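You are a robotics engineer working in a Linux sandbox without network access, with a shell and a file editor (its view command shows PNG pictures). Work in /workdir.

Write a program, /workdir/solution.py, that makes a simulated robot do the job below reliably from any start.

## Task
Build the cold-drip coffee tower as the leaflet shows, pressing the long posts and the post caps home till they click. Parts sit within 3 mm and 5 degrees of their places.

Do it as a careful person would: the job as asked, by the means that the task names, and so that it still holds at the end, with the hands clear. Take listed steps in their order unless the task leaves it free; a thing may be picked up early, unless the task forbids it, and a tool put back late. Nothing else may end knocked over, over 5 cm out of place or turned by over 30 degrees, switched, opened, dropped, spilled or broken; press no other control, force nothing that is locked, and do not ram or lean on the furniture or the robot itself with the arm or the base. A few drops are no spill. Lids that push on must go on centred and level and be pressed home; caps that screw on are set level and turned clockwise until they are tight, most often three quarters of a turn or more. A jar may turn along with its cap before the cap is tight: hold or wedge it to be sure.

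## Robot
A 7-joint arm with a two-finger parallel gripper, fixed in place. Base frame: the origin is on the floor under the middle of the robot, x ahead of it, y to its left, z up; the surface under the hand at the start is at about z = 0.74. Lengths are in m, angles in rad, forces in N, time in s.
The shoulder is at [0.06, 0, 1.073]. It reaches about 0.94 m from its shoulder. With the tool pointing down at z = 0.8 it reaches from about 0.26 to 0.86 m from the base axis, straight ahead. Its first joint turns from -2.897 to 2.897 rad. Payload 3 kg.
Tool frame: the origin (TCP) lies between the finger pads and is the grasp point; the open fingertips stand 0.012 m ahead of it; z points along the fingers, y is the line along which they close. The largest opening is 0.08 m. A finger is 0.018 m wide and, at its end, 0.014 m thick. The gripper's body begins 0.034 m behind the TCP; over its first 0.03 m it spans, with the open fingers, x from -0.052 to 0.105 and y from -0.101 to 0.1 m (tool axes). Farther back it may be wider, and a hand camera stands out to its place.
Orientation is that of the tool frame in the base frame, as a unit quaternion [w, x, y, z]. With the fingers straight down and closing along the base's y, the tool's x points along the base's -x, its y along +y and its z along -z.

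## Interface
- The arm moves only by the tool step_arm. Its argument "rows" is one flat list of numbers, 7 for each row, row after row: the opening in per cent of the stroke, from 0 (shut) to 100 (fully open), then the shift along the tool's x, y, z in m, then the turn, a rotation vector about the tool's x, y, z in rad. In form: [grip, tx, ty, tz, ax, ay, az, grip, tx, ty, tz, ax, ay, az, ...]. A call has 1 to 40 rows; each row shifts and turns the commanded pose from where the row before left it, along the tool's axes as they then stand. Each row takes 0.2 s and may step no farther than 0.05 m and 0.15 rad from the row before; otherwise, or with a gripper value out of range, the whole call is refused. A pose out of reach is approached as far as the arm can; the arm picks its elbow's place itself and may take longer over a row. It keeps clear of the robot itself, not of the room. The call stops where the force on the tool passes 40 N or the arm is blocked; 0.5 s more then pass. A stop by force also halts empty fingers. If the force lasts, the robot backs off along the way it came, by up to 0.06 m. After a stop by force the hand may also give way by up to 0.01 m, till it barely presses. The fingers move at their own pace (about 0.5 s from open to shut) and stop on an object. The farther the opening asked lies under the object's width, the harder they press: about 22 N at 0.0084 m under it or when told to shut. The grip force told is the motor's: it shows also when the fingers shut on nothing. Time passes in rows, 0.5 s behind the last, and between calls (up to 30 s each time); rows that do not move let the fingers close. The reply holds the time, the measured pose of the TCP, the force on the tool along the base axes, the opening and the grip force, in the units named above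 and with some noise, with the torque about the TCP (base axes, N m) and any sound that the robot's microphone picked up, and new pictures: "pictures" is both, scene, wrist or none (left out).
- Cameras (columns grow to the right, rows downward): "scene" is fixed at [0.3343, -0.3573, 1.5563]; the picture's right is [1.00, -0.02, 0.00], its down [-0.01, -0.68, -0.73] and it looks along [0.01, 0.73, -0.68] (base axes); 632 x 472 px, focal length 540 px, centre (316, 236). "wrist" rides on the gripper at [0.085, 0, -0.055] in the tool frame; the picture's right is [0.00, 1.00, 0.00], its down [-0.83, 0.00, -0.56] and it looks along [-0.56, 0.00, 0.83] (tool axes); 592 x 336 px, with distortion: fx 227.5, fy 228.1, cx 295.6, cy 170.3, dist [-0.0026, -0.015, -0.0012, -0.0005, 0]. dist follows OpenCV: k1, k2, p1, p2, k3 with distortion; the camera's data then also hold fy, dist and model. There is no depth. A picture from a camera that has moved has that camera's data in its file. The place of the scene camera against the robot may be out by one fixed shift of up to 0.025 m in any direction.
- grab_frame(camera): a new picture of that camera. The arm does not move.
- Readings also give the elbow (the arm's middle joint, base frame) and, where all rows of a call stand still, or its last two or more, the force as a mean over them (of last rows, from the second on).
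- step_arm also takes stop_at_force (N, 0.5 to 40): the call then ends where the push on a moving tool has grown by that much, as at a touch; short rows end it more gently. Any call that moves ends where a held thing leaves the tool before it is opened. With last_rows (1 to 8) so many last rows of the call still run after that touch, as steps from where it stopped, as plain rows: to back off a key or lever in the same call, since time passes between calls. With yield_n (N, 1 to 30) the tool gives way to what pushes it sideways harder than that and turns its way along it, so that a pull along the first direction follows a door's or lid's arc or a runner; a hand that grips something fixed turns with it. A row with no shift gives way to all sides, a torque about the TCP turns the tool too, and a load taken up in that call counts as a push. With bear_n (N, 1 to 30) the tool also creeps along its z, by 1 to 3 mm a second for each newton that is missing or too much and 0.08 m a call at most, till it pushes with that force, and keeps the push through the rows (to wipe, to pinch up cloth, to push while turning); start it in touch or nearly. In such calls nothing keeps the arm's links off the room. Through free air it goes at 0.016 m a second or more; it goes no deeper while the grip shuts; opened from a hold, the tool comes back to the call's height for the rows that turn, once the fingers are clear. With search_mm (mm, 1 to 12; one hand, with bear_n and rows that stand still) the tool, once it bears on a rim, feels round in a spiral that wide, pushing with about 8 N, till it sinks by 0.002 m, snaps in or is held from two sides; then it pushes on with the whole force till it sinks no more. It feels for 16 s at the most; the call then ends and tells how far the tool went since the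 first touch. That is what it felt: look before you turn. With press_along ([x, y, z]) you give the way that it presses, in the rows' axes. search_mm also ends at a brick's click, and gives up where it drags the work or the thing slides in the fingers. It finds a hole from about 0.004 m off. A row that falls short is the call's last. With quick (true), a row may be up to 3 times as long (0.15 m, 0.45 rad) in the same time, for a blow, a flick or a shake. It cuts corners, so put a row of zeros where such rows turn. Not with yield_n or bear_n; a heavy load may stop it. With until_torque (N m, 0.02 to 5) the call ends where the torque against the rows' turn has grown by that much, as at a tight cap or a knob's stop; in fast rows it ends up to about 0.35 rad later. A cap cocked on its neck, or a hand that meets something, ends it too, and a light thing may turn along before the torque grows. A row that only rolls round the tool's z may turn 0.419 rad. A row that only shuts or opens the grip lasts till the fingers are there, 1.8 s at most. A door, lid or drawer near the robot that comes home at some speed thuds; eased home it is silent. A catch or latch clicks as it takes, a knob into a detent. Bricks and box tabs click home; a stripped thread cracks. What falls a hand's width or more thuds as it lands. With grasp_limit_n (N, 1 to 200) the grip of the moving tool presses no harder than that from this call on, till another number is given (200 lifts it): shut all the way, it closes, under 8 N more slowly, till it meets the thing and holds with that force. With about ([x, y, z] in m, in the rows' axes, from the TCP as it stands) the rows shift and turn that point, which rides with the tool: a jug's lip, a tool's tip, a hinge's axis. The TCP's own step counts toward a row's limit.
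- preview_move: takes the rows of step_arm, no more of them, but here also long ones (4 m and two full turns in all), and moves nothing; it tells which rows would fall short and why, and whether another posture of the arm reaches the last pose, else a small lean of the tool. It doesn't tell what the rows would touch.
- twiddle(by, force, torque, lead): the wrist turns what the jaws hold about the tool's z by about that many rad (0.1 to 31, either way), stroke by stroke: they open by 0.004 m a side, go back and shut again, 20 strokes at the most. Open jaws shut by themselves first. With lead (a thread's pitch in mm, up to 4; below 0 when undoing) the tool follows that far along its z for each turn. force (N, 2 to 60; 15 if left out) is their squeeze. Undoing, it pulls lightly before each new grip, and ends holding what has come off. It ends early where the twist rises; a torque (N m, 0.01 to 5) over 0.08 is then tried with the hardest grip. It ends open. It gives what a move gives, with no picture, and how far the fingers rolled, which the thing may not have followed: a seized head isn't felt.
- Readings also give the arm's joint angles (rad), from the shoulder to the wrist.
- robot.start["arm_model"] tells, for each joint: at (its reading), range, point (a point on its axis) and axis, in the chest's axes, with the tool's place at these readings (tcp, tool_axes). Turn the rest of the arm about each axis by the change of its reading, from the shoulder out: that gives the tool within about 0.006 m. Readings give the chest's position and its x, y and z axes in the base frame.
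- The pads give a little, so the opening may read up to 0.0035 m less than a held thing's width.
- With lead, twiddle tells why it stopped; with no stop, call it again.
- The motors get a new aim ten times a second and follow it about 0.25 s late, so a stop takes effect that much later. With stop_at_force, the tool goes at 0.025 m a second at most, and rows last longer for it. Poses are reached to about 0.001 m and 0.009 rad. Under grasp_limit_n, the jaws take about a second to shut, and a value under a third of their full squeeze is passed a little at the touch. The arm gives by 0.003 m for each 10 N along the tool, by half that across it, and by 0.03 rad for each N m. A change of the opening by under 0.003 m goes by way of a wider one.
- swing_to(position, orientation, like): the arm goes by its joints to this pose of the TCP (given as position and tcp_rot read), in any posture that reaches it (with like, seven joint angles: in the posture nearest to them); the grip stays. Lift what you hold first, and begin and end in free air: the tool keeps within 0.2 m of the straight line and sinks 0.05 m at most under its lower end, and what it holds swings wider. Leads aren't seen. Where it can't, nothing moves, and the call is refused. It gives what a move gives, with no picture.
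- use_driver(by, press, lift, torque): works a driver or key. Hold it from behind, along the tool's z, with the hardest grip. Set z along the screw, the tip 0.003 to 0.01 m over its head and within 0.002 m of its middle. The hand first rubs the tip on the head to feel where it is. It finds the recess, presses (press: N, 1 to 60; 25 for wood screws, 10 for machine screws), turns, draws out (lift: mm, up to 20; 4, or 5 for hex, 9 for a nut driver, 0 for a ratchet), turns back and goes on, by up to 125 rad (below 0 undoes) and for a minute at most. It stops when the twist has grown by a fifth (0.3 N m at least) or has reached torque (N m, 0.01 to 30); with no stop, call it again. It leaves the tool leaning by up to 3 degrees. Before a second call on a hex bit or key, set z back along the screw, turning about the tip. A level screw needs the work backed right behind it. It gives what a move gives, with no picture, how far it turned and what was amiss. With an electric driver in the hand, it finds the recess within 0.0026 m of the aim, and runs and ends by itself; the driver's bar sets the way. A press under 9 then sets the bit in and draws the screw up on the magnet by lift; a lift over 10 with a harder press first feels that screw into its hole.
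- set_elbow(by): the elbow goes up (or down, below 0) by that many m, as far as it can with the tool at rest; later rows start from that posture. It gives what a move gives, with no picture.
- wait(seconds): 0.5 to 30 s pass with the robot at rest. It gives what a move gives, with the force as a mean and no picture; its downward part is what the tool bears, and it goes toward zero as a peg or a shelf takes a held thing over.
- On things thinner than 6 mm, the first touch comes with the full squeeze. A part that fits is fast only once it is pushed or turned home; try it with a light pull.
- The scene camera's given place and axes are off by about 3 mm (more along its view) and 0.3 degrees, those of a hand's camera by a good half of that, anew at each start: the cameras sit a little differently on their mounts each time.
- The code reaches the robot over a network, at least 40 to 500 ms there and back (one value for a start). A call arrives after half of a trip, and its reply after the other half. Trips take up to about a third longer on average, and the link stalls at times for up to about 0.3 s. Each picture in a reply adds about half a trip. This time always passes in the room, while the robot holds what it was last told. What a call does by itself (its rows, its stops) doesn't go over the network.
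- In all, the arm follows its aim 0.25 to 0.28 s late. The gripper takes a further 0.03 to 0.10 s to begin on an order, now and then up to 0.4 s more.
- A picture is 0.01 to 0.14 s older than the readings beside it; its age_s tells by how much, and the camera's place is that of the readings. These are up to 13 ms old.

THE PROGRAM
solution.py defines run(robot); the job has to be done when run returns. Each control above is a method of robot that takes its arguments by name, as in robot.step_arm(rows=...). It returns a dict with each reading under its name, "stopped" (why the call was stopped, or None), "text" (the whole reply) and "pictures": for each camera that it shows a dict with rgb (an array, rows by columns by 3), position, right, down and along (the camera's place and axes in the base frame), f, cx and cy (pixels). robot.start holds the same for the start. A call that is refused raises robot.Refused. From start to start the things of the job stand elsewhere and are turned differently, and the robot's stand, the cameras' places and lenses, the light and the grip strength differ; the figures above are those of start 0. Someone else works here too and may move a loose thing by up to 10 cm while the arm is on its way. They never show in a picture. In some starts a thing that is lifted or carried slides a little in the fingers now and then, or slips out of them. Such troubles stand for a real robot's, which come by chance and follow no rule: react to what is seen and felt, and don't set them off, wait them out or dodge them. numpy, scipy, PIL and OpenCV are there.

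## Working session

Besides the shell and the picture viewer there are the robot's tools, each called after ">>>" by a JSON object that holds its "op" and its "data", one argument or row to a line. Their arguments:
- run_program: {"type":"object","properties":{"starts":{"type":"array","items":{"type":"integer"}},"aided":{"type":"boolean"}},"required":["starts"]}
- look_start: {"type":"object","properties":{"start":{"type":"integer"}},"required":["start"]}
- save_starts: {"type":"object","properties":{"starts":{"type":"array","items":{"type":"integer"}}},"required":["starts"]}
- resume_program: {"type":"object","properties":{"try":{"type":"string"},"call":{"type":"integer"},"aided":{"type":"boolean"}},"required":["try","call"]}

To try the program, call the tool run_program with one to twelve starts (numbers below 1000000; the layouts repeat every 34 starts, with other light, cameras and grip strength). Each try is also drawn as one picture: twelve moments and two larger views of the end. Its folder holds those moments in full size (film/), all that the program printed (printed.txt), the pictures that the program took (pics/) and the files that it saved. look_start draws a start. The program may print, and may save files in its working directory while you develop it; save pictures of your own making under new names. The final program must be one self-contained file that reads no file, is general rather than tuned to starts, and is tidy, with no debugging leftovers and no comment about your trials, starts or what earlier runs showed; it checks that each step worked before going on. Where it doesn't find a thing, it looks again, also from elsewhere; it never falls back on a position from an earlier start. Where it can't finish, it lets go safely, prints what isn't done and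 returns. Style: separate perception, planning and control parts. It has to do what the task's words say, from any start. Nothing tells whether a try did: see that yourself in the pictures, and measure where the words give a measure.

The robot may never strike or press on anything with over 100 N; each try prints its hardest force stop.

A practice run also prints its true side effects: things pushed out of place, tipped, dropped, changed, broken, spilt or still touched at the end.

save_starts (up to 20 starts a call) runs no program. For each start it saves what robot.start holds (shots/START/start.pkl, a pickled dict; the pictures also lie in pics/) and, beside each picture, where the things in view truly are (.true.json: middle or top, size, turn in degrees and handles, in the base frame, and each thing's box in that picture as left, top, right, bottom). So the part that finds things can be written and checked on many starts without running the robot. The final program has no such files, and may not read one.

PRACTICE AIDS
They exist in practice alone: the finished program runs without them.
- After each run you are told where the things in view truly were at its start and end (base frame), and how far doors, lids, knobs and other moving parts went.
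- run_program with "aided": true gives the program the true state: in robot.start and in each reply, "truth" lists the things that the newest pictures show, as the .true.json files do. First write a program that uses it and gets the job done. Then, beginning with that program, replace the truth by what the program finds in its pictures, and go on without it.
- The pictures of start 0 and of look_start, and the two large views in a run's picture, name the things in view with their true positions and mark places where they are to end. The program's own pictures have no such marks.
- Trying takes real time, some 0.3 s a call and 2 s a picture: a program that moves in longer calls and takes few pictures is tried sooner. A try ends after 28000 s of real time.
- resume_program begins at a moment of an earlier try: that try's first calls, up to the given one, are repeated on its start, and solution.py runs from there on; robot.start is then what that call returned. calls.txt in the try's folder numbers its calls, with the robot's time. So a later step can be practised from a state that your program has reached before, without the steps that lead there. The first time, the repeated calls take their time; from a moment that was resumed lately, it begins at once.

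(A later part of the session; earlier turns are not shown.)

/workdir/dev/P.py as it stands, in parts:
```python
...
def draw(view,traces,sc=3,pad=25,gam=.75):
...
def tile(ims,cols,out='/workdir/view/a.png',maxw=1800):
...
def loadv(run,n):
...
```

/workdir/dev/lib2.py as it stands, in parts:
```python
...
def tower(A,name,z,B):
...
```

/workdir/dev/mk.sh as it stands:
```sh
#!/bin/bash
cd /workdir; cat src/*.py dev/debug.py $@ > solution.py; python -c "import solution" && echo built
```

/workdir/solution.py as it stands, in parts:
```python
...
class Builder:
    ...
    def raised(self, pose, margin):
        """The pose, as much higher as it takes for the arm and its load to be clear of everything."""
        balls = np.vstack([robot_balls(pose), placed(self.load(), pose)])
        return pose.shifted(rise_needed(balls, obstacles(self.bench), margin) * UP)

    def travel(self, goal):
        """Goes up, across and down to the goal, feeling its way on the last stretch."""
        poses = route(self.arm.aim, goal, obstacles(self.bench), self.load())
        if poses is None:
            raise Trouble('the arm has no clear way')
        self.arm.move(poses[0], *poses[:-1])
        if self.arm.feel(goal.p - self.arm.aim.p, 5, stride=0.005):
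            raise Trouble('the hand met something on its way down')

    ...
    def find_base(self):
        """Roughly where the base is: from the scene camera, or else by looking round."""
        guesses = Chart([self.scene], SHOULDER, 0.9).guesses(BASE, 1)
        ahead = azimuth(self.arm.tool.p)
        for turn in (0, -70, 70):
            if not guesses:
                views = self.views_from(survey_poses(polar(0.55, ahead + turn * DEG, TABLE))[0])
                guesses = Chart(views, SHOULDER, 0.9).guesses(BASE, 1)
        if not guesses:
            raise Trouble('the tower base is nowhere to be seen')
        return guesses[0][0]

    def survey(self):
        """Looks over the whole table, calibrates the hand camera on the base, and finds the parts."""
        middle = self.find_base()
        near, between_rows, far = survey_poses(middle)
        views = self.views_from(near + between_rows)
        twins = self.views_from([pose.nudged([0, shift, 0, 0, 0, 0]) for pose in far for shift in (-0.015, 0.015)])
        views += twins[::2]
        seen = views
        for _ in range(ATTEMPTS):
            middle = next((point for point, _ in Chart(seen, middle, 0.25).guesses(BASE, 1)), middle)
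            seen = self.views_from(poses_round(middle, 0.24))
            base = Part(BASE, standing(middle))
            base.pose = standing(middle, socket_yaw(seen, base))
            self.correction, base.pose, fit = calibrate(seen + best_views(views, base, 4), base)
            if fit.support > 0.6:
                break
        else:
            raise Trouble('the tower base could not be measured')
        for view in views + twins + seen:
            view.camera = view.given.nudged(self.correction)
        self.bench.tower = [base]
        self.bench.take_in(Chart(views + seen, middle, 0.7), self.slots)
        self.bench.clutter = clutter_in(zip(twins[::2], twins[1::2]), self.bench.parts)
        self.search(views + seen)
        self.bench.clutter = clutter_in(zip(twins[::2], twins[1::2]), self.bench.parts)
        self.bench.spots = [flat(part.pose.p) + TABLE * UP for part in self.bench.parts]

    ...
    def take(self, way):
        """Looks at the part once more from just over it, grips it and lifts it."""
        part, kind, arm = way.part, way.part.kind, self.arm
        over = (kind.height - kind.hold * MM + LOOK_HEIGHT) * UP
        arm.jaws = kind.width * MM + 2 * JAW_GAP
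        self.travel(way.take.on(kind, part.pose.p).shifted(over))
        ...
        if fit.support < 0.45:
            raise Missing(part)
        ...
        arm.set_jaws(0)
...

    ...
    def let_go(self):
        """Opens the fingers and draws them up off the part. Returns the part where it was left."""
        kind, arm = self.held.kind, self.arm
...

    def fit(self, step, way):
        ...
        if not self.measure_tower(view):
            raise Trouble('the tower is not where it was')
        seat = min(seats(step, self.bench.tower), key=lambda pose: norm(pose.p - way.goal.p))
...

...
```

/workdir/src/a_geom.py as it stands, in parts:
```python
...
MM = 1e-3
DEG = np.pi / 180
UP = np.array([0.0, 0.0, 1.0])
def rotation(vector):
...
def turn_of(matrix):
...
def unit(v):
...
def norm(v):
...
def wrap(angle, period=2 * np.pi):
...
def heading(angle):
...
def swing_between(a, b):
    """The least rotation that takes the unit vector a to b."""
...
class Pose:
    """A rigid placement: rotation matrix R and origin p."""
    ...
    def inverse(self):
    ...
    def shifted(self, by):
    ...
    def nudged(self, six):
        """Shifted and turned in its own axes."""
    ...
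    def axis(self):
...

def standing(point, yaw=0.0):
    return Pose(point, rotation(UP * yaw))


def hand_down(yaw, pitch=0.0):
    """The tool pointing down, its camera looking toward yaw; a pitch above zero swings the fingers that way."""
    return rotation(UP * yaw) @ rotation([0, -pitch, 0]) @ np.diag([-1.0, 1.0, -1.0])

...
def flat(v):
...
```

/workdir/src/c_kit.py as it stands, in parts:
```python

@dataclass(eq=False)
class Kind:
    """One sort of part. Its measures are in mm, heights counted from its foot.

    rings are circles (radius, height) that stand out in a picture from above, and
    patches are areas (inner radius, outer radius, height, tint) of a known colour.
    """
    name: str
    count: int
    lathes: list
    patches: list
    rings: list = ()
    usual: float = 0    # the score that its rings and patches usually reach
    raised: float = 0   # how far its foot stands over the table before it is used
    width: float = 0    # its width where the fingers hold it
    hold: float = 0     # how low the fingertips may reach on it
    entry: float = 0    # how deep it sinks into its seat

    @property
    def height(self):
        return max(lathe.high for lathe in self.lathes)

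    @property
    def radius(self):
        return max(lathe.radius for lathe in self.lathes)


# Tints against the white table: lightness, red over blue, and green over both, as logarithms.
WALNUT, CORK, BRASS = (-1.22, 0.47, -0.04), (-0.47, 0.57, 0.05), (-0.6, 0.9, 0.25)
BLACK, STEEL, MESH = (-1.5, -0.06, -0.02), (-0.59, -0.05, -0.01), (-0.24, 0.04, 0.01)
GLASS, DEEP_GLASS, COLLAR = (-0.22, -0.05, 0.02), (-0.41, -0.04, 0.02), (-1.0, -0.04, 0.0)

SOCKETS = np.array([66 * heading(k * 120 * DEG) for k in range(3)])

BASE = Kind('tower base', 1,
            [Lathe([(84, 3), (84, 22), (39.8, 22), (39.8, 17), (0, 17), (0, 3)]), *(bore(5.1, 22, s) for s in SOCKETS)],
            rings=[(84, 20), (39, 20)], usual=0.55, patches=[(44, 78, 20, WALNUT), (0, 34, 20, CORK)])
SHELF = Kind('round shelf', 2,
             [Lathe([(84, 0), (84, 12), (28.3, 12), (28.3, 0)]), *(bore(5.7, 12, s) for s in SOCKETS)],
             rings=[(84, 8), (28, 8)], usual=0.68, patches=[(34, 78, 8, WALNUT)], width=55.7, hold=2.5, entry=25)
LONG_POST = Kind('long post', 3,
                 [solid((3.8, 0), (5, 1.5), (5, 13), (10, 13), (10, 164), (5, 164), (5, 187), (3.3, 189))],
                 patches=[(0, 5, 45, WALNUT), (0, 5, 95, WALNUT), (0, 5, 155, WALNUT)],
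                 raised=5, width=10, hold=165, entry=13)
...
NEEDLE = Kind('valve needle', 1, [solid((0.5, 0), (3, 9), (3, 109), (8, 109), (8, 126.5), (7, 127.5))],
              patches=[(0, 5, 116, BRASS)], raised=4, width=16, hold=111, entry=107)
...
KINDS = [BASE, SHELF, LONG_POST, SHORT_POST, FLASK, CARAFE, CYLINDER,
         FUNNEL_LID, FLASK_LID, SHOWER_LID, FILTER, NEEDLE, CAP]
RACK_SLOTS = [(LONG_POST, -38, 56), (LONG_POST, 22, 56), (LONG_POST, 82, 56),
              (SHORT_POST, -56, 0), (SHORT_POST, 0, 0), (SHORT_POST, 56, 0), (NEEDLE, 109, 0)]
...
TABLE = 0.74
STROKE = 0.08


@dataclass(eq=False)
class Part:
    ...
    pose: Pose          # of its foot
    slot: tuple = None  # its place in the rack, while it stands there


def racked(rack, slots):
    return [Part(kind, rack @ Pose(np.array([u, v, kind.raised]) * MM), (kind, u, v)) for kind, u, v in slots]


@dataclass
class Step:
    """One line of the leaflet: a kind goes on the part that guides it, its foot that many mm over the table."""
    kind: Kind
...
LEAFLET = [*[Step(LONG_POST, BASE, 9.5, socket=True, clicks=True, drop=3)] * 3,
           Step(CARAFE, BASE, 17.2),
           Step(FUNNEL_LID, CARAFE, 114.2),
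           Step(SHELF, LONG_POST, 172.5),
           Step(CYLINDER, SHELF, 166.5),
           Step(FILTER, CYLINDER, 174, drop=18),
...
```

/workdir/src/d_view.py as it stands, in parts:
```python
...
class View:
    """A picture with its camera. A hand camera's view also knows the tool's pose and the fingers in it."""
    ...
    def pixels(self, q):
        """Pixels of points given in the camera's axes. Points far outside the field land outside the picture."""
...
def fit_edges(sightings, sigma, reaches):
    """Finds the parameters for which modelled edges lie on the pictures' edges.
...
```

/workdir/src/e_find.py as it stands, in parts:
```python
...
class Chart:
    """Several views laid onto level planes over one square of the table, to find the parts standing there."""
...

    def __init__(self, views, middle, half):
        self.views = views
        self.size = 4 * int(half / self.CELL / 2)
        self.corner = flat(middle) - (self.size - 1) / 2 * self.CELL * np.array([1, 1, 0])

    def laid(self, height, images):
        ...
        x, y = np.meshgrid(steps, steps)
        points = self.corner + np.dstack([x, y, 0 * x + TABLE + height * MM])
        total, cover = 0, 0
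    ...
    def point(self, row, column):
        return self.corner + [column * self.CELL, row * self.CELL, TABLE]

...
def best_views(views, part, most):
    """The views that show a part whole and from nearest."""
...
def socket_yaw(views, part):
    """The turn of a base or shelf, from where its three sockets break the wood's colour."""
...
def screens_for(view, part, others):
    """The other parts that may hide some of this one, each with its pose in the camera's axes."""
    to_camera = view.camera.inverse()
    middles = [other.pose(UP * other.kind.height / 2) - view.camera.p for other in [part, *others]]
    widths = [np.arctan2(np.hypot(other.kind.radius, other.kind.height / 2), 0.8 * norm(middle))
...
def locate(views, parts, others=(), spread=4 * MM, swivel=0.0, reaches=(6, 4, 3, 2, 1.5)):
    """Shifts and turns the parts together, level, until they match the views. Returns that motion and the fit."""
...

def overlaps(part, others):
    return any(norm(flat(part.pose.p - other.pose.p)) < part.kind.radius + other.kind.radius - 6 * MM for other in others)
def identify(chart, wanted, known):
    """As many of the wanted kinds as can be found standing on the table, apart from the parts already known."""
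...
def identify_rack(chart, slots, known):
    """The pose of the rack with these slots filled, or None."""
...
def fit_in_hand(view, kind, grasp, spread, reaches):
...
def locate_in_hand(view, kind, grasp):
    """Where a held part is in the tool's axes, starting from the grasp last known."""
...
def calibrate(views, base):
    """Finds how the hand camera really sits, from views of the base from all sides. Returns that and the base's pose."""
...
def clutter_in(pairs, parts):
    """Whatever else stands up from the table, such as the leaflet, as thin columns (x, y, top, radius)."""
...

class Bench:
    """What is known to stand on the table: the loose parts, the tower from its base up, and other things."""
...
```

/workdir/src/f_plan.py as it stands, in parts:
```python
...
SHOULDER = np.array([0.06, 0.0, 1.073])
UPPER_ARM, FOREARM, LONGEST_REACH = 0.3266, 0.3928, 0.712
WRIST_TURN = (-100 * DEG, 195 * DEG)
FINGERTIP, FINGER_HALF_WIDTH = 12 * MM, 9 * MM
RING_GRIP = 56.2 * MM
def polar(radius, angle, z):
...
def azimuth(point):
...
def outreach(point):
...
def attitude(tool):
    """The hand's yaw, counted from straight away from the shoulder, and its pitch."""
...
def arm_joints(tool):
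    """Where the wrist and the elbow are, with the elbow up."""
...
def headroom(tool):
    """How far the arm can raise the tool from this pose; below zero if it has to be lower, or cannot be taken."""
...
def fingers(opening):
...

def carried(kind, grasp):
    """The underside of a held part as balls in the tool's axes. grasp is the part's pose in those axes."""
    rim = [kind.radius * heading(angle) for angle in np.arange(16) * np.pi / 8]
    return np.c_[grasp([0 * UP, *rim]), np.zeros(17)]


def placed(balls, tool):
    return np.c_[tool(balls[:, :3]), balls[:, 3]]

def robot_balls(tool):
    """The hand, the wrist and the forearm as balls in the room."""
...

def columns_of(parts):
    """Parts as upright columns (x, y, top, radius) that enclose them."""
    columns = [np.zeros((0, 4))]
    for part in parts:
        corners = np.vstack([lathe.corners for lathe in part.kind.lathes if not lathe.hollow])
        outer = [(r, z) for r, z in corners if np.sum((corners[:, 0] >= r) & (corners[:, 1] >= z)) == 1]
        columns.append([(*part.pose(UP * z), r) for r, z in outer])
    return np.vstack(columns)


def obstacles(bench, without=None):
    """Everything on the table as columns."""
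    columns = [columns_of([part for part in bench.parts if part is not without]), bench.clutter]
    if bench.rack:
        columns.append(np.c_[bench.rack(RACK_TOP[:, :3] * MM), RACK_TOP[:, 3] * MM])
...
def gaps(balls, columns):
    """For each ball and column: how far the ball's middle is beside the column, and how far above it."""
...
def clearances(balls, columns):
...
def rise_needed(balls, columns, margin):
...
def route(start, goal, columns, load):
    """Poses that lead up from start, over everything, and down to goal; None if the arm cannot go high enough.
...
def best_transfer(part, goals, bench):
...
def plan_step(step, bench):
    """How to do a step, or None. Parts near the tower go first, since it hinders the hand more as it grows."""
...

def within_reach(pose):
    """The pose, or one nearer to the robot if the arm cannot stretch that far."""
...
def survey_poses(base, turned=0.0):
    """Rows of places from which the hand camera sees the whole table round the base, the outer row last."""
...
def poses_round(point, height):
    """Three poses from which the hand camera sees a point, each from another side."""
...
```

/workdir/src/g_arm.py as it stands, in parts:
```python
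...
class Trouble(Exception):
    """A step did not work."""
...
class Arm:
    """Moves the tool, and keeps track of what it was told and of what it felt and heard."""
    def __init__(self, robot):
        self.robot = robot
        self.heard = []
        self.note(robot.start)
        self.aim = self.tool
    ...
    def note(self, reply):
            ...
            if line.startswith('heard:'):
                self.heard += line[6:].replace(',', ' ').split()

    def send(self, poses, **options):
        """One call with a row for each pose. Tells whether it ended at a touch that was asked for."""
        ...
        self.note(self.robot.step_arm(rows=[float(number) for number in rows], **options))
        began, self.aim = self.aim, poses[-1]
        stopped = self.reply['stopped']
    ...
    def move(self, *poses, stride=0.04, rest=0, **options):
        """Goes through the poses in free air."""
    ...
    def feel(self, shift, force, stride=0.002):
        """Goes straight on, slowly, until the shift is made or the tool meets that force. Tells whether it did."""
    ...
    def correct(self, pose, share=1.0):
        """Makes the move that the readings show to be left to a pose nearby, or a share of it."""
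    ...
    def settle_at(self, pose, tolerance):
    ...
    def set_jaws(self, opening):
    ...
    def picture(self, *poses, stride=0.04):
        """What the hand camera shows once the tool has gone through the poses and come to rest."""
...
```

```bash
cd /workdir; cat > dev/t.py <<'E'
exec(open('/workdir/dev/P.py').read())
run=sys.argv[1]; ims=[]
for n in map(int,sys.argv[2:]):
    v=loadv(run,n)
    g,f=fit_in_hand(v,v.held.kind,v.held.pose,[1*MM,1*MM,.2*MM,.006,.006],(6,4,3,2,1.5))
    ims.append(draw(v,f.traces,sc=5,pad=30))
    f.traces[0].pixels=f.traces[0].pixels[[0,-1]+list(np.argmin(f.traces[0].pixels,0))+list(np.argmax(f.traces[0].pixels,0))]; f.traces[0].found=None
    ims.append(draw(v,f.traces,sc=5,pad=30))
tile(ims,4)
E
python dev/t.py 026_start13 28 31
```

```text
(no output)
```

View /workdir/view/a.png

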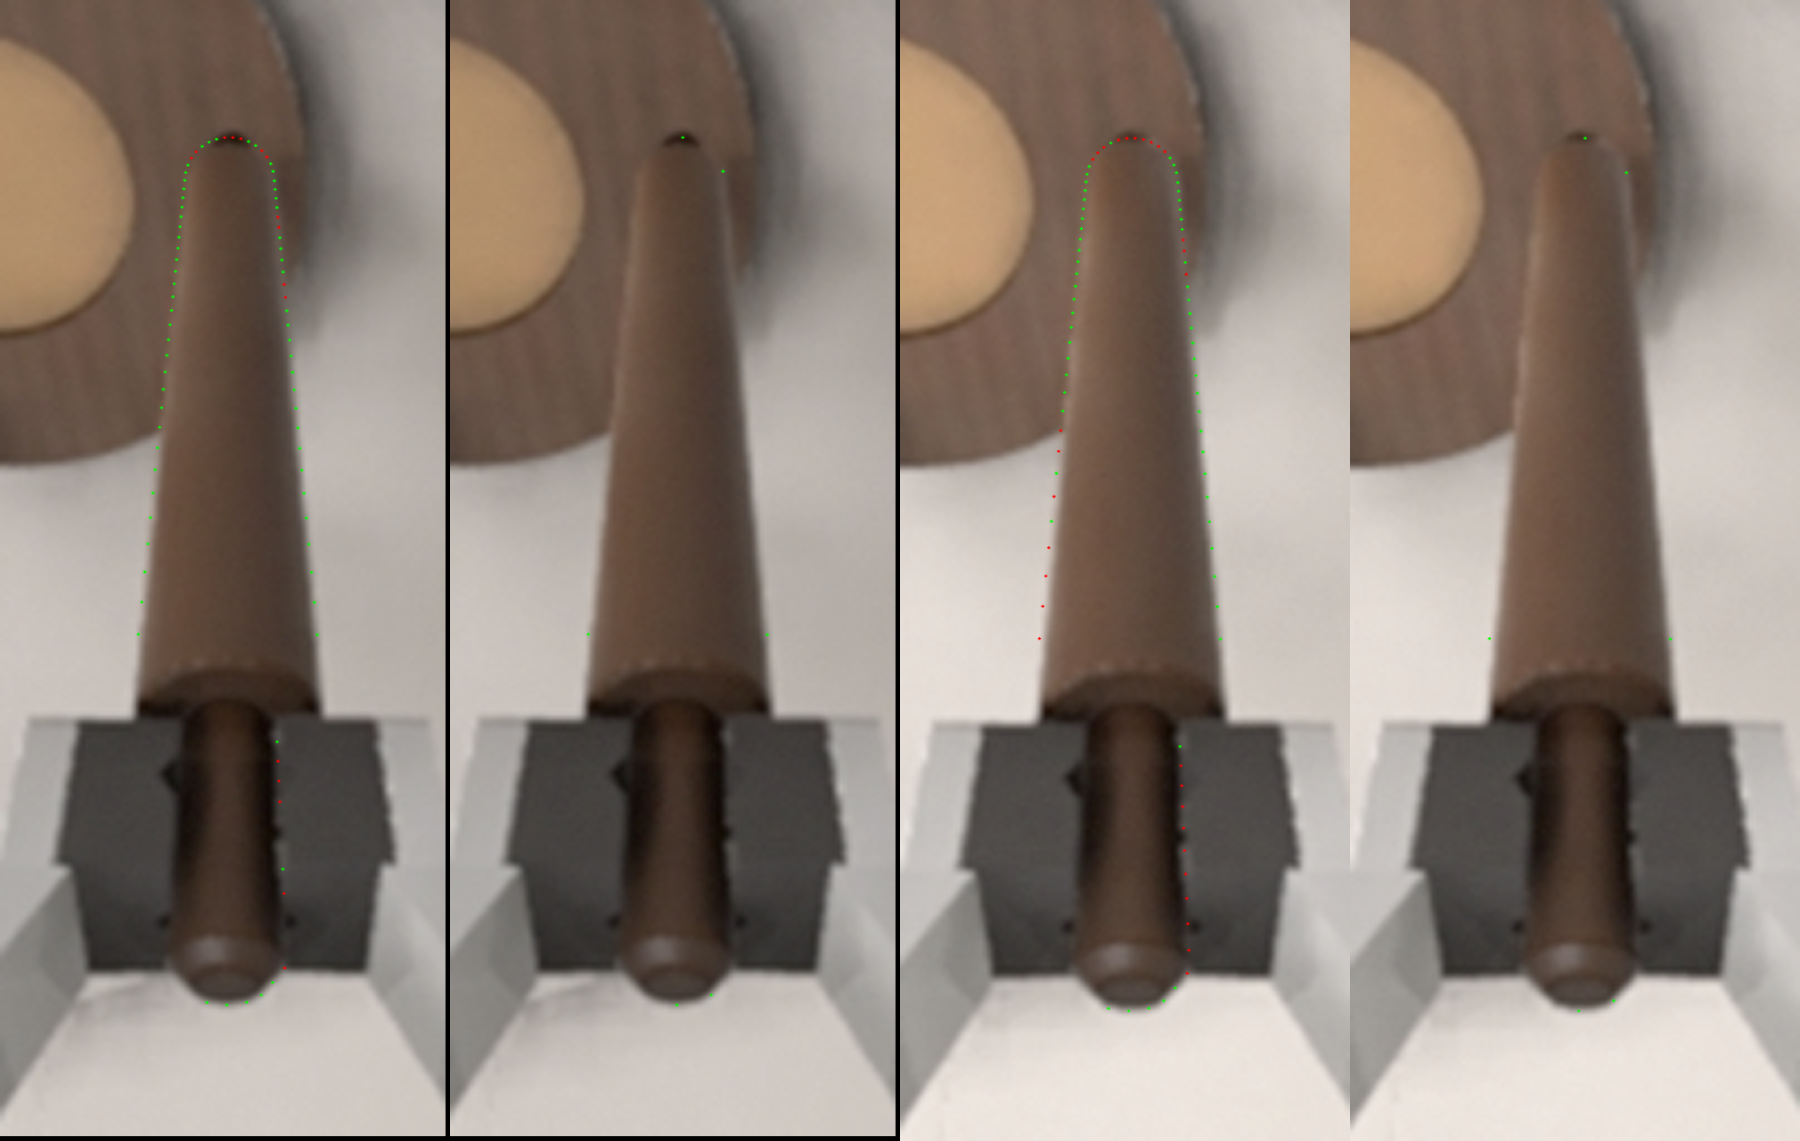

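```bash
cd /workdir; for d in runs/025_start* runs/026_start*; do echo $d; awk '/^TAKE/{p=($2=="long")} p&&/inhand firm/{s=$0; sub(/.*foot/,"",s); sub(/n [0-9]+ w.*/,"",s); printf "%s", s} p&&/feel.*foot/&&!/-8 mm 3.5/{s=$0; sub(/.*foot/,"",s); printf " %s%s", $6, s} /^TAKE/&&p{printf "\n   "}' $d/log.txt; echo; done | cut -c1-230
```

```text
runs/025_start1

    [-0.3  0.4 -0. ] sup 0.85  [ 0.7 -0.2  0. ] sup 0.94  free [437.5 498.   13. ]
    [ 0.1  0.1 -0. ] sup 0.88  [ 0.9 -1.3  0. ] sup 0.95  free [340.5 557.8  34.5] free [340.2 558.4  12.1]
    [ 0.3 -0.1 -0.1] sup 0.99  [ 0.  -0.2 -0. ] sup 0.78  free [336.4 443.9  34.3] free [337.5 444.   12.7]
runs/025_start13

    [-0.6  0.7 -0.1] sup 0.88  [ 0.5 -1.6 -0. ] sup 0.89  free [ 457.  -521.5   34.9] free [ 458.3 -522.8   11.6]
    [-0.8  1.  -0.1] sup 0.90  [ 0.3 -1.2 -0. ] sup 0.85  free [ 520.9 -427.7   12.4]
    [-0.4  0.2 -0.1] sup 0.95  [ 0.4 -1.3 -0. ] sup 0.80  free [ 406.4 -419.8   34.2] free [ 406.4 -420.1   13.1]
runs/025_start16

    [-0.4 -0.5 -0.1] sup 0.92  [ 1.7 -0.2  0. ] sup 0.92  free [642.7 503.5  34.6] free [643.1 503.7  12.3]
    [-0.4 -0.9 -0.1] sup 0.96  [ 0.6 -0.   0. ] sup 0.90  free [547.9 568.5  34.6] free [548.2 566.9  11.8]
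    [-0.3 -1.  -0.1] sup 0.96  [0.7 0.6 0. ] sup 0.87  free [540.6 452.9  35.1] free [540.  452.9  13.2]
runs/025_start20

    [ 0.1 -0.6 -0. ] sup 0.86  [ 0.6 -0.6 -0. ] sup 0.98  free [532.1 584.4  13.5]
    [-0.4 -0.1 -0.1] sup 0.95  [0.7 0.5 0. ] sup 0.94  free [421.4 557.3  34.7] touch [422.8 556.6  20.7] free [422.9 556.7  11.6]
    [-0.  -0.7 -0. ] sup 0.96  [ 0.4 -0.   0. ] sup 0.82  free [501.1 474.2  12.2]
runs/025_start22

    [-0.8 -0.3 -0.1] sup 0.84  [ 1.5 -0.9  0. ] sup 0.97  free [361.2 521.2  34.9] free [361.7 522.   12.3]
    [ 0.3 -0.2  0. ] sup 0.88  [ 1.2 -0.3  0. ] sup 0.90  free [381.2 408.9  34.8] free [379.9 409.2  12.2]
    [ 0.2 -0.1 -0. ] sup 0.94  [0.  0.4 0. ] sup 0.91  free [273.7 450.   34.2] free [272.3 449.9  12.3]
runs/025_start4

    [-0.  1. -0.] sup 0.90  [-0.3 -1.2 -0.1] sup 0.97  free [438.6 380.4  11.8]
    [-0.2  0.4 -0. ] sup 0.91  [ 0.1 -0.7 -0.1] sup 0.91  free [475.8 272.9  34.7] free [474.8 272.3  12.1]
    [ 0.   0.9 -0. ] sup 0.95  [0.3 0.7 0. ] sup 0.87  touch [363.3 295.1  20.3] free [363.5 294.5  13. ]
runs/025_start6

    [0.3 0.9 0. ] sup 0.87  [-0.3 -2.  -0. ] sup 0.95  free [408.  452.1  34.7] free [408.4 452.6  11.5]
    [0.2 0.3 0. ] sup 0.94  [-0.3  0.3 -0. ] sup 0.88  free [488.1 371.6  35.1] free [487.1 369.6  12.5]
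    [ 0.1  0.2 -0. ] sup 0.94  [0.  0.4 0. ] sup 0.94  free [377.4 343.2  11.6]
runs/025_start9

    [ 0.7 -0.1  0. ] sup 0.92  [ 0.6 -1.5  0. ] sup 0.85  free [415.4 569.8  34.5] free [417.3 569.1  12.7]
    [-0.1 -0.  -0. ] sup 0.93  [ 1.2 -0.5  0. ] sup 0.84  free [500.7 491.2  34.6] free [499.7 490.9  12.2]
   
runs/026_start1

    [-0.3  0.2 -0.1] sup 0.87  [ 0.4 -0.3 -0. ] sup 0.95  free [437.1 499.5  34.2] [ 0.1 -0.1  0. ] sup 0.92  free [437.3 497.4  12.6]
    [ 0.2  0.  -0. ] sup 0.87  [ 0.4 -0.9  0. ] sup 0.97  [ 0.1 -0.2 -0. ] sup 0.96  free [339.7 559.7  12.5]
    [-0.6  0.1 -0.1] sup 0.95  [ 0.6 -0.9  0. ] sup 0.71  free [336.6 445.1  34.3] [ 0.2 -0.1  0. ] sup 0.74  free [337.5 444.   12.2]
runs/026_start13

    [ 0.1  0.3 -0. ] sup 0.87  [ 0.6 -1.   0. ] sup 0.91  [-0.3 -0.1 -0. ] sup 0.92  free [ 458.6 -521.2   12.7]
    [-0.1  0.4 -0. ] sup 0.94  [ 0.7 -1.5  0. ] sup 0.78  [ 0.9 -0.1 -0. ] sup 0.79  touch [ 520.  -427.4   22.1] touch [ 520.4 -426.7   21.7] [-0.2 -0.1 -0. ] sup 0.77  touch [ 520.  -428.3   22.3] touch [ 520.3 -428.    21.6] [-
runs/026_start20

    [-0.3 -0.1 -0. ] sup 0.86  [0.7 0.4 0. ] sup 0.90  free [533.1 583.7  34. ] [-0.3 -0.2 -0. ] sup 0.88  free [533.7 584.1  13.4]
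    [-0.3 -0.1 -0. ] sup 0.82  [ 0.3  0.4 -0. ] sup 0.86  free [423.1 557.   34.7] [ 0.2 -0.5 -0. ] sup 0.93  free [421.5 556.7  12.1]
    [ 0.3  0.1 -0. ] sup 0.96  [0.5 0.9 0. ] sup 0.90  free [502.4 473.9  34.3] [-0.1 -0.3 -0. ] sup 0.90  free [500.4 473.3  12.2]
```

```bash
cd /workdir; for d in runs/025_start* runs/026_start*; do echo -n "$d: "; awk '/^TAKE/{printf " | %s", $3 ~ /call/ ? $2 : substr($2,1,2) substr($3,1,2)} /HEARD/{s=$2; gsub(/[^a-z]/,"",s); printf " %s", toupper(s)} /PRESS/{printf " p"} /TROUBLE/{printf " T"}' $d/log.txt; echo; done; grep -B3 -A3 "pop" runs/025_start16/log.txt | cut -c1-160 | head -60; cat runs/025_start16/printed.txt | tail -30
```

```text
runs/025_start1:  | lopo p SNAP | lopo p SNAP | lopo p SNAP | glca | fuli | rosh POP p p p | grcy SNAP | fidi | shli | shpo | shpo POP p p p | shpo THUD T
runs/025_start13:  | lopo p SNAP | lopo p SNAP | lopo p SNAP | glca | fuli | rosh POP T
runs/025_start16:  | lopo p SNAP | lopo p SNAP | lopo p SNAP | glca | fuli | rosh T | rosh | grcy | fidi | shli | shpo | shpo POP p SNAP p p | shpo | rosh | poca SNAP p | poca SNAP p POP p p p | poca SNAP p | wafl | flli SNAP | vane
runs/025_start20:  | lopo p SNAP | lopo p SNAP | lopo p SNAP | glca | fuli | rosh POP SNAP POP SNAP POP SNAP POP SNAP POP T
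runs/025_start22:  | poca | lopo p SNAP | lopo p SNAP | lopo p SNAP | glca | fuli | rosh POP p p p | grcy | fidi SNAP | shli | shpo | shpo | shpo POP p p SNAP p | rosh | poca T | poca SNAP p | poca SNAP p | poca SNAP p | wafl | flli | vane T
runs/025_start4:  | poca | lopo p SNAP | lopo p SNAP | lopo p SNAP | glca T | glca | fuli | rosh | grcy | fidi | shli | shpo | shpo | shpo | rosh | poca SNAP p | poca SNAP p | poca SNAP p | wafl | flli | vane T
runs/025_start6:  | lopo p SNAP | lopo p SNAP | lopo p SNAP | glca | fuli | rosh | grcy T | grcy POP p SNAP p p | fidi | shli | shpo POP p SNAP p p | shpo | shpo | rosh | poca SNAP p POP p p p SNAP | poca SNAP p | poca SNAP p | wafl | flli | vane T
runs/025_start9:  | lopo p SNAP | lopo p SNAP | lopo T
runs/026_start1:  | lopo p SNAP | lopo p SNAP | lopo p SNAP | glca | fuli | rosh POP SNAP T
runs/026_start13:  | lopo p SNAP | lopo T
runs/026_start20:  | lopo p SNAP | lopo p SNAP | lopo p SNAP | glca | fuli | rosh POP SNAP POP T
    feel -11 mm 3.5 N free F [ 0.9  0.1 -0.4] w 9.2 foot [547.8 567.2 208.6]
    settle 0.5/2 0.5/2
    feel -21 mm 3.5 N touch F [ 0.9 -0.9  0.8] w 9.2 foot [548.3 566.9 183.9]
      HEARD ['pop'] call 243 F [0.  0.2 0.2] z 303.1
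    v67 locate tower12 [-0.4 -0.1  3.6] sup 0.91 n 680
    v67 locate short post [-0.5 -0.1  0. ] sup 0.91 n 86
  PRESS short post [546.9 566.8 313. ]
--
    v83 locate post cap [-0.1 -0.6  0. ] sup 0.88 n 48
  PRESS post cap [547.9 566.1 324. ]
    settle 0.6/5
      HEARD ['pop'] call 345 F [-0.9 -0.5  0.3] z 335.4
    feel -19 mm 14.0 N touch F [-0.9 -0.5  0.3] w 0.0 tip [548.2 566.7 323.4]
  PRESS post cap [547.9 566.1 324. ]
    settle 0.6/3
the round shelf is not where it was
```

```bash
cd /workdir; awk '/TAKE round/{p=1} p' runs/026_start20/log.txt | cut -c1-150 | grep -v "inhand" | head -90; sed -n '/development logging/,$p' solution.py | sed -n '66,130p'
```

```text
TAKE round shelf call 141 t 393 at [310.5 642.7] pitch 0 turn -48->-32 side 1 cost 0.8 goal [485.5 538.2 174. ]
    v47 locate round shelf [-0.   0.4  1.1] sup 0.88 n 445
    settle 0.6/4
    v49 locate tower6 [-0.   0.5 -2.1] sup 0.94 n 379
    settle 0.5/1 0.5/2
    feel -28 mm 3.5 N free F [ 0.3 -0.4 -1.4] w 55.9 foot [485.6 539.2 173.1]
    v51 locate tower7 [-0.1  0.2  2.2] sup 0.91 n 542
    v51 locate round shelf [-0.1  0.  -0.4] sup 0.95 n 408
    v52 locate tower7 [ 0.  -0.   0.4] sup 0.91 n 542
    settle 0.4/1
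side0 in -0.1 -0.2 -0.2 -0.1 0.3 0.3 1.6 2.2 2.9 2.8 4.4 4.1 4.2 4.3
side0 out 4.1 3.5 1.4 1.1 0.7 0.3 net 3
    v53 locate tower7 [ 0.1  1.4 14.3] sup 0.93 n 533
    settle 0.4/1
press0 in -0.1 0.2 -0.1 -0.0 0.2 0.1 1.9 2.6 4.1 4.0 4.1 5.4 5.5 7.1 7.0 8.1 8.6 9.7 9.8 11.3 11.3 12.7
press0 out 11.2 11.3 10.0 9.9 8.3 8.2 7.2 7.0 5.8 5.5 4.2 4.2 4.2 2.7 3.1 0.6 0.3 net 3
    v54 locate tower7 [-0.1  0.   0.4] sup 0.95 n 540
    settle 0.1/3
side1 in -0.1 0.1 -0.2 0.3 0.1 1.8 3.0 3.0 4.3 4.3 5.6 5.9 5.7 6.2
side1 out 5.5 5.2 4.6 5.0 3.3 3.0 3.3 1.0 1.0 0.2 net 3
    v55 locate tower7 [ -0.6  -0.8 -19.8] sup 0.91 n 570
    v56 locate tower7 [ 0.   0.  -1.4] sup 0.93 n 572
    settle 0.4/3
      HEARD ['pop'] call 275 F [ 0.1 -0.1  0.1] z 201.9
         heard: pop net 2
side2 in -0.1 0.1 0.0 -0.2 0.1 0.1
side2 out -0.1 0.2 -0.2 net 2
    v57 locate tower7 [-0.3 -0.3  6.6] sup 0.92 n 552
    settle 0.1/7
press0 in 0.2 -0.1 -0.1 -0.0 0.3 0.1 2.2 2.8 4.1 4.1 5.6 5.5 5.5 7.2 7.0 8.6 10.0 10.0 11.4 11.4 11.8 13.0
press0 out 11.3 11.6 11.7 10.1 10.0 8.1 8.4 7.1 7.1 5.5 5.7 4.3 4.4 2.8 2.5 0.4 0.4 net 2
    settle 0.7/3 0.8/3 0.6/9 0.3/5
press1 in 0.3 -0.0 1.1 1.6 2.2 2.2 4.4 4.2 6.0 7.7 7.8 7.5 9.6 9.7 11.4 13.3 13.1 14.7 14.8 14.8 16.4 16.3
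press1 out 16.4 16.6 14.6 14.6 14.5 13.1 11.7 11.4 9.4 9.7 7.8 8.1 6.2 6.0 4.7 4.5 2.8 2.8 0.6 0.0 net 2
      HEARD ['snap'] call 380 F [-0.2  0.7 -0.1] z 210.3
         heard: snap net 3
    settle 0.5/8
press2 in 0.2 0.1 -0.1 1.7 2.3 2.5 4.2 4.0 6.0 8.0 8.1 9.7 9.5 11.5 11.6 13.3 13.3 14.8 15.0 14.9 16.7 16.8
      HEARD ['pop'] call 421 F [ 0.1 -0.7  2.5] z 210.2
         heard: pop net 2
press2 out 16.7 16.6 14.5 14.4 14.3 12.5 10.6 10.8 9.1 9.3 7.8 7.7 6.2 6.0 4.4 4.6 2.9 2.5 0.4 net 2
  TROUBLE ('experiment over',) call 424
END cpu 58 s, t 942, tower 7
_n2 = Arm.note
def _nn(self, reply):
    _n2(self, reply)
    for l in reply['text'].splitlines():
        if l.startswith('heard:'): _S['net'] += l.count('snap') - l.count('pop'); _log('        ', l, 'net', _S['net'])
Arm.note = _nn
_fit = Builder.fit
def _f(b, step, way):
    _fit(b, step, way)
    arm = b.arm
    if len(b.bench.tower) < 7: return
    def ramp(tag, d, limit, most, until=None):
        out = []; n = 0
        for k in range(most):
            arm.move(arm.aim.shifted(d * .5 * MM), rest=4); n += 1
            out.append('%.1f' % -(arm.force @ d))
            if abs(arm.force @ d) > limit or _S['net'] == until: break
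        _log(tag, 'in', *out); out = []
        for k in range(n):
            arm.move(arm.aim.shifted(-d * .5 * MM), rest=4); out.append('%.1f' % -(arm.force @ d))
            if k > 1 and abs(arm.force @ d) < .4: arm.move(arm.aim.shifted(-d * .5 * MM * (n - k - 1)), rest=1); break
        _log(tag, 'out', *out, 'net', _S['net'])
    def goto(post, jaws, down):
        tool = pressing_pose(post, b.bench); arm.jaws = jaws
        b.travel(tool.shifted(8 * MM * UP)); arm.move(tool.shifted(-down * UP), stride=.004); arm.settle_at(tool.shifted(-down * UP), .6 * MM); return tool
    for rnd, post in enumerate(b.bench.tower[1:4]):
        b.measure_tower(b.view())
        if _S['net'] == 3:
            tool = goto(post, 15 * MM, 9 * MM)
            ramp('side%d' % rnd, tool.R[:, 1], 9, 14, 2)
            arm.move(tool.shifted(30 * MM * UP))
        b.measure_tower(b.view())
        for i, p in enumerate(b.bench.tower[1:4]):
            if _S['net'] == 3 and (rnd or i): break
            tool = goto(p, 0, -1.5 * MM)
            ramp('press%d' % i, -UP, 20, 22)
            arm.move(tool.shifted(30 * MM * UP))
    raise Trouble('experiment over')
Builder.fit = _f
```

```bash
cd /workdir; grep -l "preview" runs/*/calls.txt | head; grep -h -A3 -i "fall short\|falls short\|would" runs/*/printed.txt | head -30 | cut -c1-400; ls runs | wc -l; du -sh runs; df -h /workdir | tail -1; cat dev/plan.py
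```

```text
runs/006_start0/calls.txt
{'stopped': None, 'text': 'would fall short: row 1 (row 1: the arm is stretched; short by 0.133 m and 0.0 rad; no clear posture reaches the last pose from here)', 'would fall short': 'row 1 (row 1: the arm is stretched; short by 0.133 m and 0.0 rad; no clear posture reaches the last pose from here)', 'pictures': {}}
dict_keys(['stopped', 'text', 't', 'position', 'tcp_rot', 'contact_force', 'mean force', 'torque', 'grip_width', 'gripper_force', 'joint angles', 'elbow', "joints allow a turn about the tool's z of", 'chest position', 'chest axes', 'pictures'])
0 [ 0.000208 -0.000478 -0.000798] [ 0.035 -0.885  0.096  2.545 -0.674  1.581  0.138]
1 [-1.92e-04  1.22e-04  2.00e-06] [-0.194 -0.923  0.237  2.562 -0.562  1.48   1.588]
48
895M	runs
/dev/vda        252G  2.4G   79G   3% /
import sys,time; sys.path.insert(0,'/workdir/dev')
from P import *
import os
def bench_of(s):
    f=f'/workdir/dev/bench/{s%34}.pkl'
    T=fulltruth(s); B=Bench(); b=T['tower base'][0]; B.tower=[Part(BASE,standing(b.p,b.yaw+90*DEG))]
    B.rack=standing(flat(T['short post'][1].p)+UP*TABLE,T['short post'][1].yaw); B.loose=racked(B.rack,RACK_SLOTS)
    for k in KINDS[1:]:
        if not k.raised: B.loose+=[Part(k,standing(P.p,P.yaw+90*DEG)) for P in T[k.name]]
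    if os.path.exists(f):
        d=pickle.load(open(f,'rb')); B.clutter=d['clutter']; B.loose=[p for p in B.loose if p.kind is not CAP]+[Part(CAP,standing(p)) for n,p in d['parts'] if n=='post cap']
    B.spots=[flat(p.pose.p)+UP*TABLE for p in B.parts]
    return B
if __name__=='__main__':
  for s in map(int,sys.argv[1:]):
    B=bench_of(s); t=time.time(); o=[]
    for st in LEAFLET:
        w=plan_step(st,B); have=[p for p in B.loose if p.kind is st.kind]; n=st.kind.name[:3]+st.kind.name[-1]
        if have and not w:
            w2=best_transfer(have[0],free_spots(have[0],B),B); o.append(f'{n}:NONE(r{outreach(have[0].pose.p):.2f},d{norm(flat(have[0].pose.p-B.tower[0].pose.p)):.2f},{"stage %d"%(w2.take.pitch/DEG) if w2 else "stuck"})')
        elif w and (w.take.pitch or w.cost>8): o.append(f'{n}:{w.take.pitch/DEG:.0f}/{w.cost:.0f}')
        if have: B.loose.remove(w.part if w else have[0])
        B.tower.append(Part(st.kind,seats(st,B.tower)[0]))
    print(s,'r%.2f'%outreach(B.tower[0].pose.p),' '.join(o),'%.0fs'%(time.time()-t),flush=True)
```

```bash
cd /workdir; cp -r src src_026; python - <<'E'
import re
def sub(f, a, b, n=1):
    s=open(f).read(); assert s.count(a)>=1, (f,a); open(f,'w').write(s.replace(a,b) if n==0 else s.replace(a,b,n))
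def between(f, a, z, b):
    s=open(f).read(); i=s.index(a); j=s.index(z,i) if z else len(s); open(f,'w').write(s[:i]+b+s[j:])

# geometry
sub('src/a_geom.py','''def standing(point, yaw=0.0):
    return Pose(point, rotation(UP * yaw))
''','''def standing(point, yaw=0.0):
    return Pose(point, rotation(UP * yaw))


def pointing(point, axis):
    return Pose(point, swing_between(UP, unit(axis + 1e-9 * heading(0))))
''')

# kit
sub('src/c_kit.py','''    slot: tuple = None  # its place in the rack, while it stands there
''','''    slot: tuple = None  # its place in the rack, while it stands there

    @property
    def middle(self):
        return self.pose(UP * self.kind.height / 2)

    @property
    def upright(self):
        return self.pose.lean < UPRIGHT
''')
sub('src/c_kit.py','STROKE = 0.08\n','STROKE = 0.08\nUPRIGHT = 12 * DEG\n')
open('src/c_kit.py','a').write('''

def steps_left(tower):
    left = list(LEAFLET)
    for part in tower[1:]:
        left.remove(next(step for step in left if step.kind is part.kind))
    return left


def seats(step, tower):
    """The free places in the tower for the part of this step."""
    guides = [part.pose for part in tower if part.kind is step.guide]
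    yaw = tower[0].pose.yaw
    if step.kind is SHELF:
        places = [np.mean([post.p for post in guides], 0)]
        yaw += np.mean([wrap(np.arctan2(*(post.p - places[0])[1::-1]) - yaw, 120 * DEG) for post in guides])
    else:
        places = guides[-1](SOCKETS * MM) if step.socket else [guides[-1].p]
    poses = [standing(flat(place) + (TABLE + step.height * MM) * UP, yaw) for place in places]
    return [pose for pose in poses if not any(part.kind is step.kind and norm(part.pose.p - pose.p) < 0.02 for part in tower)]


def sits_at(part, pose):
    return norm(part.pose.p - pose.p) < 2.7 * MM and part.pose.lean < 4 * DEG
''')

# planning
f='src/f_plan.py'
between(f,'def carried(','def placed(','''def carried(kind, grasp):
    """A held part as balls in the tool's axes. grasp is the part's pose in those axes."""
    rim = np.array([0 * UP] + [kind.radius * heading(angle) for angle in np.arange(16) * np.pi / 8])
    points = np.vstack([rim, rim[::2] + kind.height * UP, np.linspace(0, kind.height, 6)[:, None] * UP])
    return np.c_[grasp(points), np.zeros(len(points))]


''')
between(f,'def columns_of(','def obstacles(','''def columns_of(parts):
    """Parts as upright columns (x, y, top, radius) that enclose them."""
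    columns = [np.zeros((0, 4))]
    for part in parts:
        corners = np.vstack([lathe.corners for lathe in part.kind.lathes if not lathe.hollow])
        if part.pose.lean < 2 * DEG:
            rings = [(r, z) for r, z in corners if np.sum((corners[:, 0] >= r) & (corners[:, 1] >= z)) == 1]
        else:
            rings = [*corners, *((corners[:, 0].max(), z) for z in np.arange(0.02, part.kind.height - 0.02, 0.012))]
        columns.append([(*(part.pose(UP * z) + r * np.sin(part.pose.lean) * UP), r) for r, z in rings])
    return np.vstack(columns)


''')
between(f,'@dataclass\nclass Grip','def within_reach','''@dataclass
class Grip:
    """How the hand stands when it holds a part. A shelf is held by its ring, on one side or the other."""
    yaw: float
    pitch: float
    side: int = 0

    @property
    def depth(self):
        """How far the fingers reach under the tool's origin."""
        return FINGERTIP * np.cos(self.pitch) + FINGER_HALF_WIDTH * abs(np.sin(self.pitch))

    def on(self, kind, pose):
        R = hand_down(self.yaw, self.pitch)
        lift = kind.hold * MM - FINGERTIP * R[:, 2] @ pose.axis + FINGER_HALF_WIDTH * abs(R[:, 0] @ pose.axis)
        point = pose(lift * UP) + self.side * RING_GRIP * R[:, 1]
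        return Pose(point + max(TABLE + 2 * MM + self.depth - point[2], 0) * UP, R)


YAWS = np.arange(36) * 10 * DEG
PITCHES = np.array([0, 10, -10, 20, -20, 27, -27, 34, -34, 42, -42]) * DEG
SLANTS, STEEPEST = np.arange(-180, 180, 4) * DEG, 66 * DEG
JAW_GAP, RELEASE_GAP, HOVER = 9 * MM, 4 * MM, 12 * MM


def grips_for(pose, slant, side):
    """The grips in which the fingers close level, and meet a part in this pose at that slant to its axis."""
    if np.sin(pose.lean) < np.sin(UPRIGHT):
        options = [(pose.yaw + yaw, slant - np.pi * (pose.axis[2] < 0)) for yaw in YAWS]
    else:
        toward = np.arctan2(pose.axis[1], pose.axis[0])
        options = [(toward, slant - pose.lean), (toward + np.pi, slant + pose.lean)]
    return [Grip(yaw, wrap(pitch), side) for yaw, pitch in options if abs(wrap(pitch)) < STEEPEST]


def pitch_cost(grip):
    return (grip.pitch / (20 * DEG)) ** 2


def grip_cost(part, grip, others, opening, rise, shunned=()):
    """How awkward and how tight a grip on a part is; infinite if it cannot be had.

    The hand has to be able to rise that far from it, and then far enough to take the part over its neighbours.
    shunned are poses of the tool at which something went wrong before.
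    """
    tool = grip.on(part.kind, part.pose)
    turn, room = attitude(tool)[0], headroom(tool)
    if room < rise or not WRIST_TURN[0] <= turn <= WRIST_TURN[1]:
        return np.inf
    body, tips = robot_balls(tool), placed(fingers(opening), tool.shifted(5 * MM * UP))
    beside_part = placed(body, part.pose.inverse())
    beside_part[:, 2] = np.where(beside_part[:, 2] < 0, part.kind.height - beside_part[:, 2], beside_part[:, 2])
    clear = np.concatenate([np.minimum(clearances(body, others), clearances(tips, others)),
                            clearances(beside_part, columns_of([Part(part.kind, Pose())])),
                            [(body[:, 2] - body[:, 3]).min() - TABLE]]) - 10 * MM * min(abs(grip.pitch), 0.4)
    load = placed(carried(part.kind, tool.inverse() @ part.pose), tool)
    if clear.min() < 2 * MM or room < rise_needed(np.vstack([body, load]), others, 0.02):
        return np.inf
    tight = 8 * np.sort(np.exp(-clear / (7 * MM)))[-5:].sum()
    stretched = np.exp((norm(arm_joints(tool)[0] - SHOULDER) - LONGEST_REACH) / 0.01)
    tried = sum(6 * np.exp(-(norm(pose.p - tool.p) / 0.06) ** 2 - (norm(pose.R - tool.R) / 0.6) ** 2) for pose in shunned)
    return tight + stretched + tried + (turn / np.pi) ** 2 + pitch_cost(grip)


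@dataclass
class Transfer:
    """A part, where it is to go, the grips at both ends, and the tool's way between them."""
    part: Part
    goal: Pose
    take: Grip
    put: Grip
    cost: float
    path: list


def transfers(part, goal, bench):
    """The ways to move a part to a goal, the best first: one for each slant of the fingers to the part."""
    kind, columns = part.kind, obstacles(bench, part)
    ends = [(end, columns[np.hypot(*(columns[:, :2] - end.pose.p[:2]).T) < 0.45], kind.width * MM + 2 * gap, rise)
            for end, gap, rise in ((part, JAW_GAP, 0.04), (Part(kind, goal), RELEASE_GAP, kind.entry * MM + HOVER))]
    level = part.upright and goal.lean < UPRIGHT
    choices = [(grips_for(part.pose, slant, side), grips_for(goal, slant, side))
               for slant in (PITCHES if level else SLANTS) for side in ((-1, 1) if kind is SHELF else (0,))]
    choices = [(min(map(pitch_cost, takes)) + min(map(pitch_cost, puts)), takes, puts) for takes, puts in choices if takes and puts]
    found = []
    for least, takes, puts in sorted(choices, key=lambda choice: choice[0]):
        while found and found[0].cost < least + 1:
            yield found.pop(0)
        costs = np.add.outer(*([grip_cost(end, grip, near, opening, rise, bench.shunned) for grip in grips]
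                               for grips, (end, near, opening, rise) in zip((takes, puts), ends)))
        if kind is SHELF and level:
            costs[np.subtract.outer(range(len(takes)), range(len(puts))) % (len(YAWS) // 3) > 0] = np.inf
        i, j = np.unravel_index(np.argmin(costs), costs.shape)
        if np.isfinite(costs[i, j]):
            start = takes[i].on(kind, part.pose)
            path = route(start, puts[j].on(kind, goal), columns, carried(kind, start.inverse() @ part.pose))
            if path:
                found.append(Transfer(part, goal, takes[i], puts[j], costs[i, j], [start, *path]))
                found.sort(key=lambda way: way.cost)
    yield from found


def ways_to_fit(step, bench):
    """The ways to do a step. Parts near the tower go first, since it hinders the hand more as it grows."""
    parts = [part for part in bench.loose if part.kind is step.kind and (part.upright or step.kind is not SHELF)]
    for part in sorted(parts, key=lambda part: (not part.upright, norm(part.pose.p - bench.tower[0].pose.p))):
        for seat in sorted(seats(step, bench.tower), key=lambda pose: -outreach(pose.p)):
            yield from transfers(part, seat.shifted(step.drop * MM * UP), bench)


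def stranded(bench):
    """The standing parts that the hand could not bring to the tower from where they are when their turn comes."""
    future, found = copy(bench), []
    for step in steps_left(bench.tower):
        way = next(ways_to_fit(step, future), None)
        part = way.part if way else next((part for part in future.loose if part.kind is step.kind), None)
        if part and part.upright and not way:
            found.append(part)
        future.loose = [other for other in future.loose if other is not part]
        future.tower = future.tower + [Part(step.kind, seats(step, future.tower)[0])]
    return found


def free_spots(part, radius, bench):
    """Clear places within easy reach, the best first. They lie between places where parts stood, so on the table."""
    columns = obstacles(bench, part)
    spots = [a + share * (b - a) for a in bench.spots for b in bench.spots for share in (0.2, 0.35, 0.5)]
    room = gaps(np.c_[spots, np.zeros(len(spots))], columns)[0].min(1) - radius
    merit = [min(free, 0.06) - 0.2 * abs(outreach(spot) - 0.52) + min(norm(spot - bench.tower[0].pose.p), 0.28)
             if free > 0.015 else -1 for spot, free in zip(spots, room)]
    best = []
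    for i in np.argsort(merit)[::-1]:
        if merit[i] > 0 and len(best) < 5 and all(norm(spots[i] - spot) > 0.04 for spot in best):
            best.append(spots[i])
    return best


def ways_aside(part, bench):
    """The ways to stand a part in a clear place. One that has fallen over may also be laid where it is easy to get at."""
    kind = part.kind
    if kind not in (LONG_POST, NEEDLE):
        for spot in free_spots(part, kind.radius, bench):
            yield from transfers(part, standing(spot, part.pose.yaw), bench)
    if not part.upright and kind is not SHELF:
        for spot in free_spots(part, max(kind.radius, 0.4 * kind.height), bench):
            outward = heading(azimuth(spot))
            yield from transfers(part, pointing(spot - kind.height / 2 * outward + kind.radius * UP, outward), bench)


def pressing_pose(part, bench):
    """A pose in which the shut fingertips rest on top of a part, or None."""
    top = Part(replace(part.kind, hold=part.kind.height / MM), part.pose)
    grips = [Grip(yaw, pitch) for pitch in PITCHES for yaw in YAWS[::2]]
    columns = obstacles(bench, part)
    costs = [grip_cost(top, grip, columns, 0.0, 0.01, bench.shunned) for grip in grips]
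    tool = grips[np.argmin(costs)].on(top.kind, part.pose)
    return tool.shifted(-FINGERTIP * flat(tool.axis)) if np.isfinite(min(costs)) else None


def pillar_tops(tower):
    """The topmost part over each of the base's sockets, the one added last first."""
    pillars = [[part for part in tower[1:] if norm(flat(part.pose.p - socket)) < 0.02] for socket in tower[0].pose(SOCKETS * MM)]
    return sorted((pillar[-1] for pillar in pillars if pillar), key=tower.index, reverse=True)


def backdrop_shift(way, hover, tower):
    """Where to hold a part, from over its seat, so that both stand out in a picture."""
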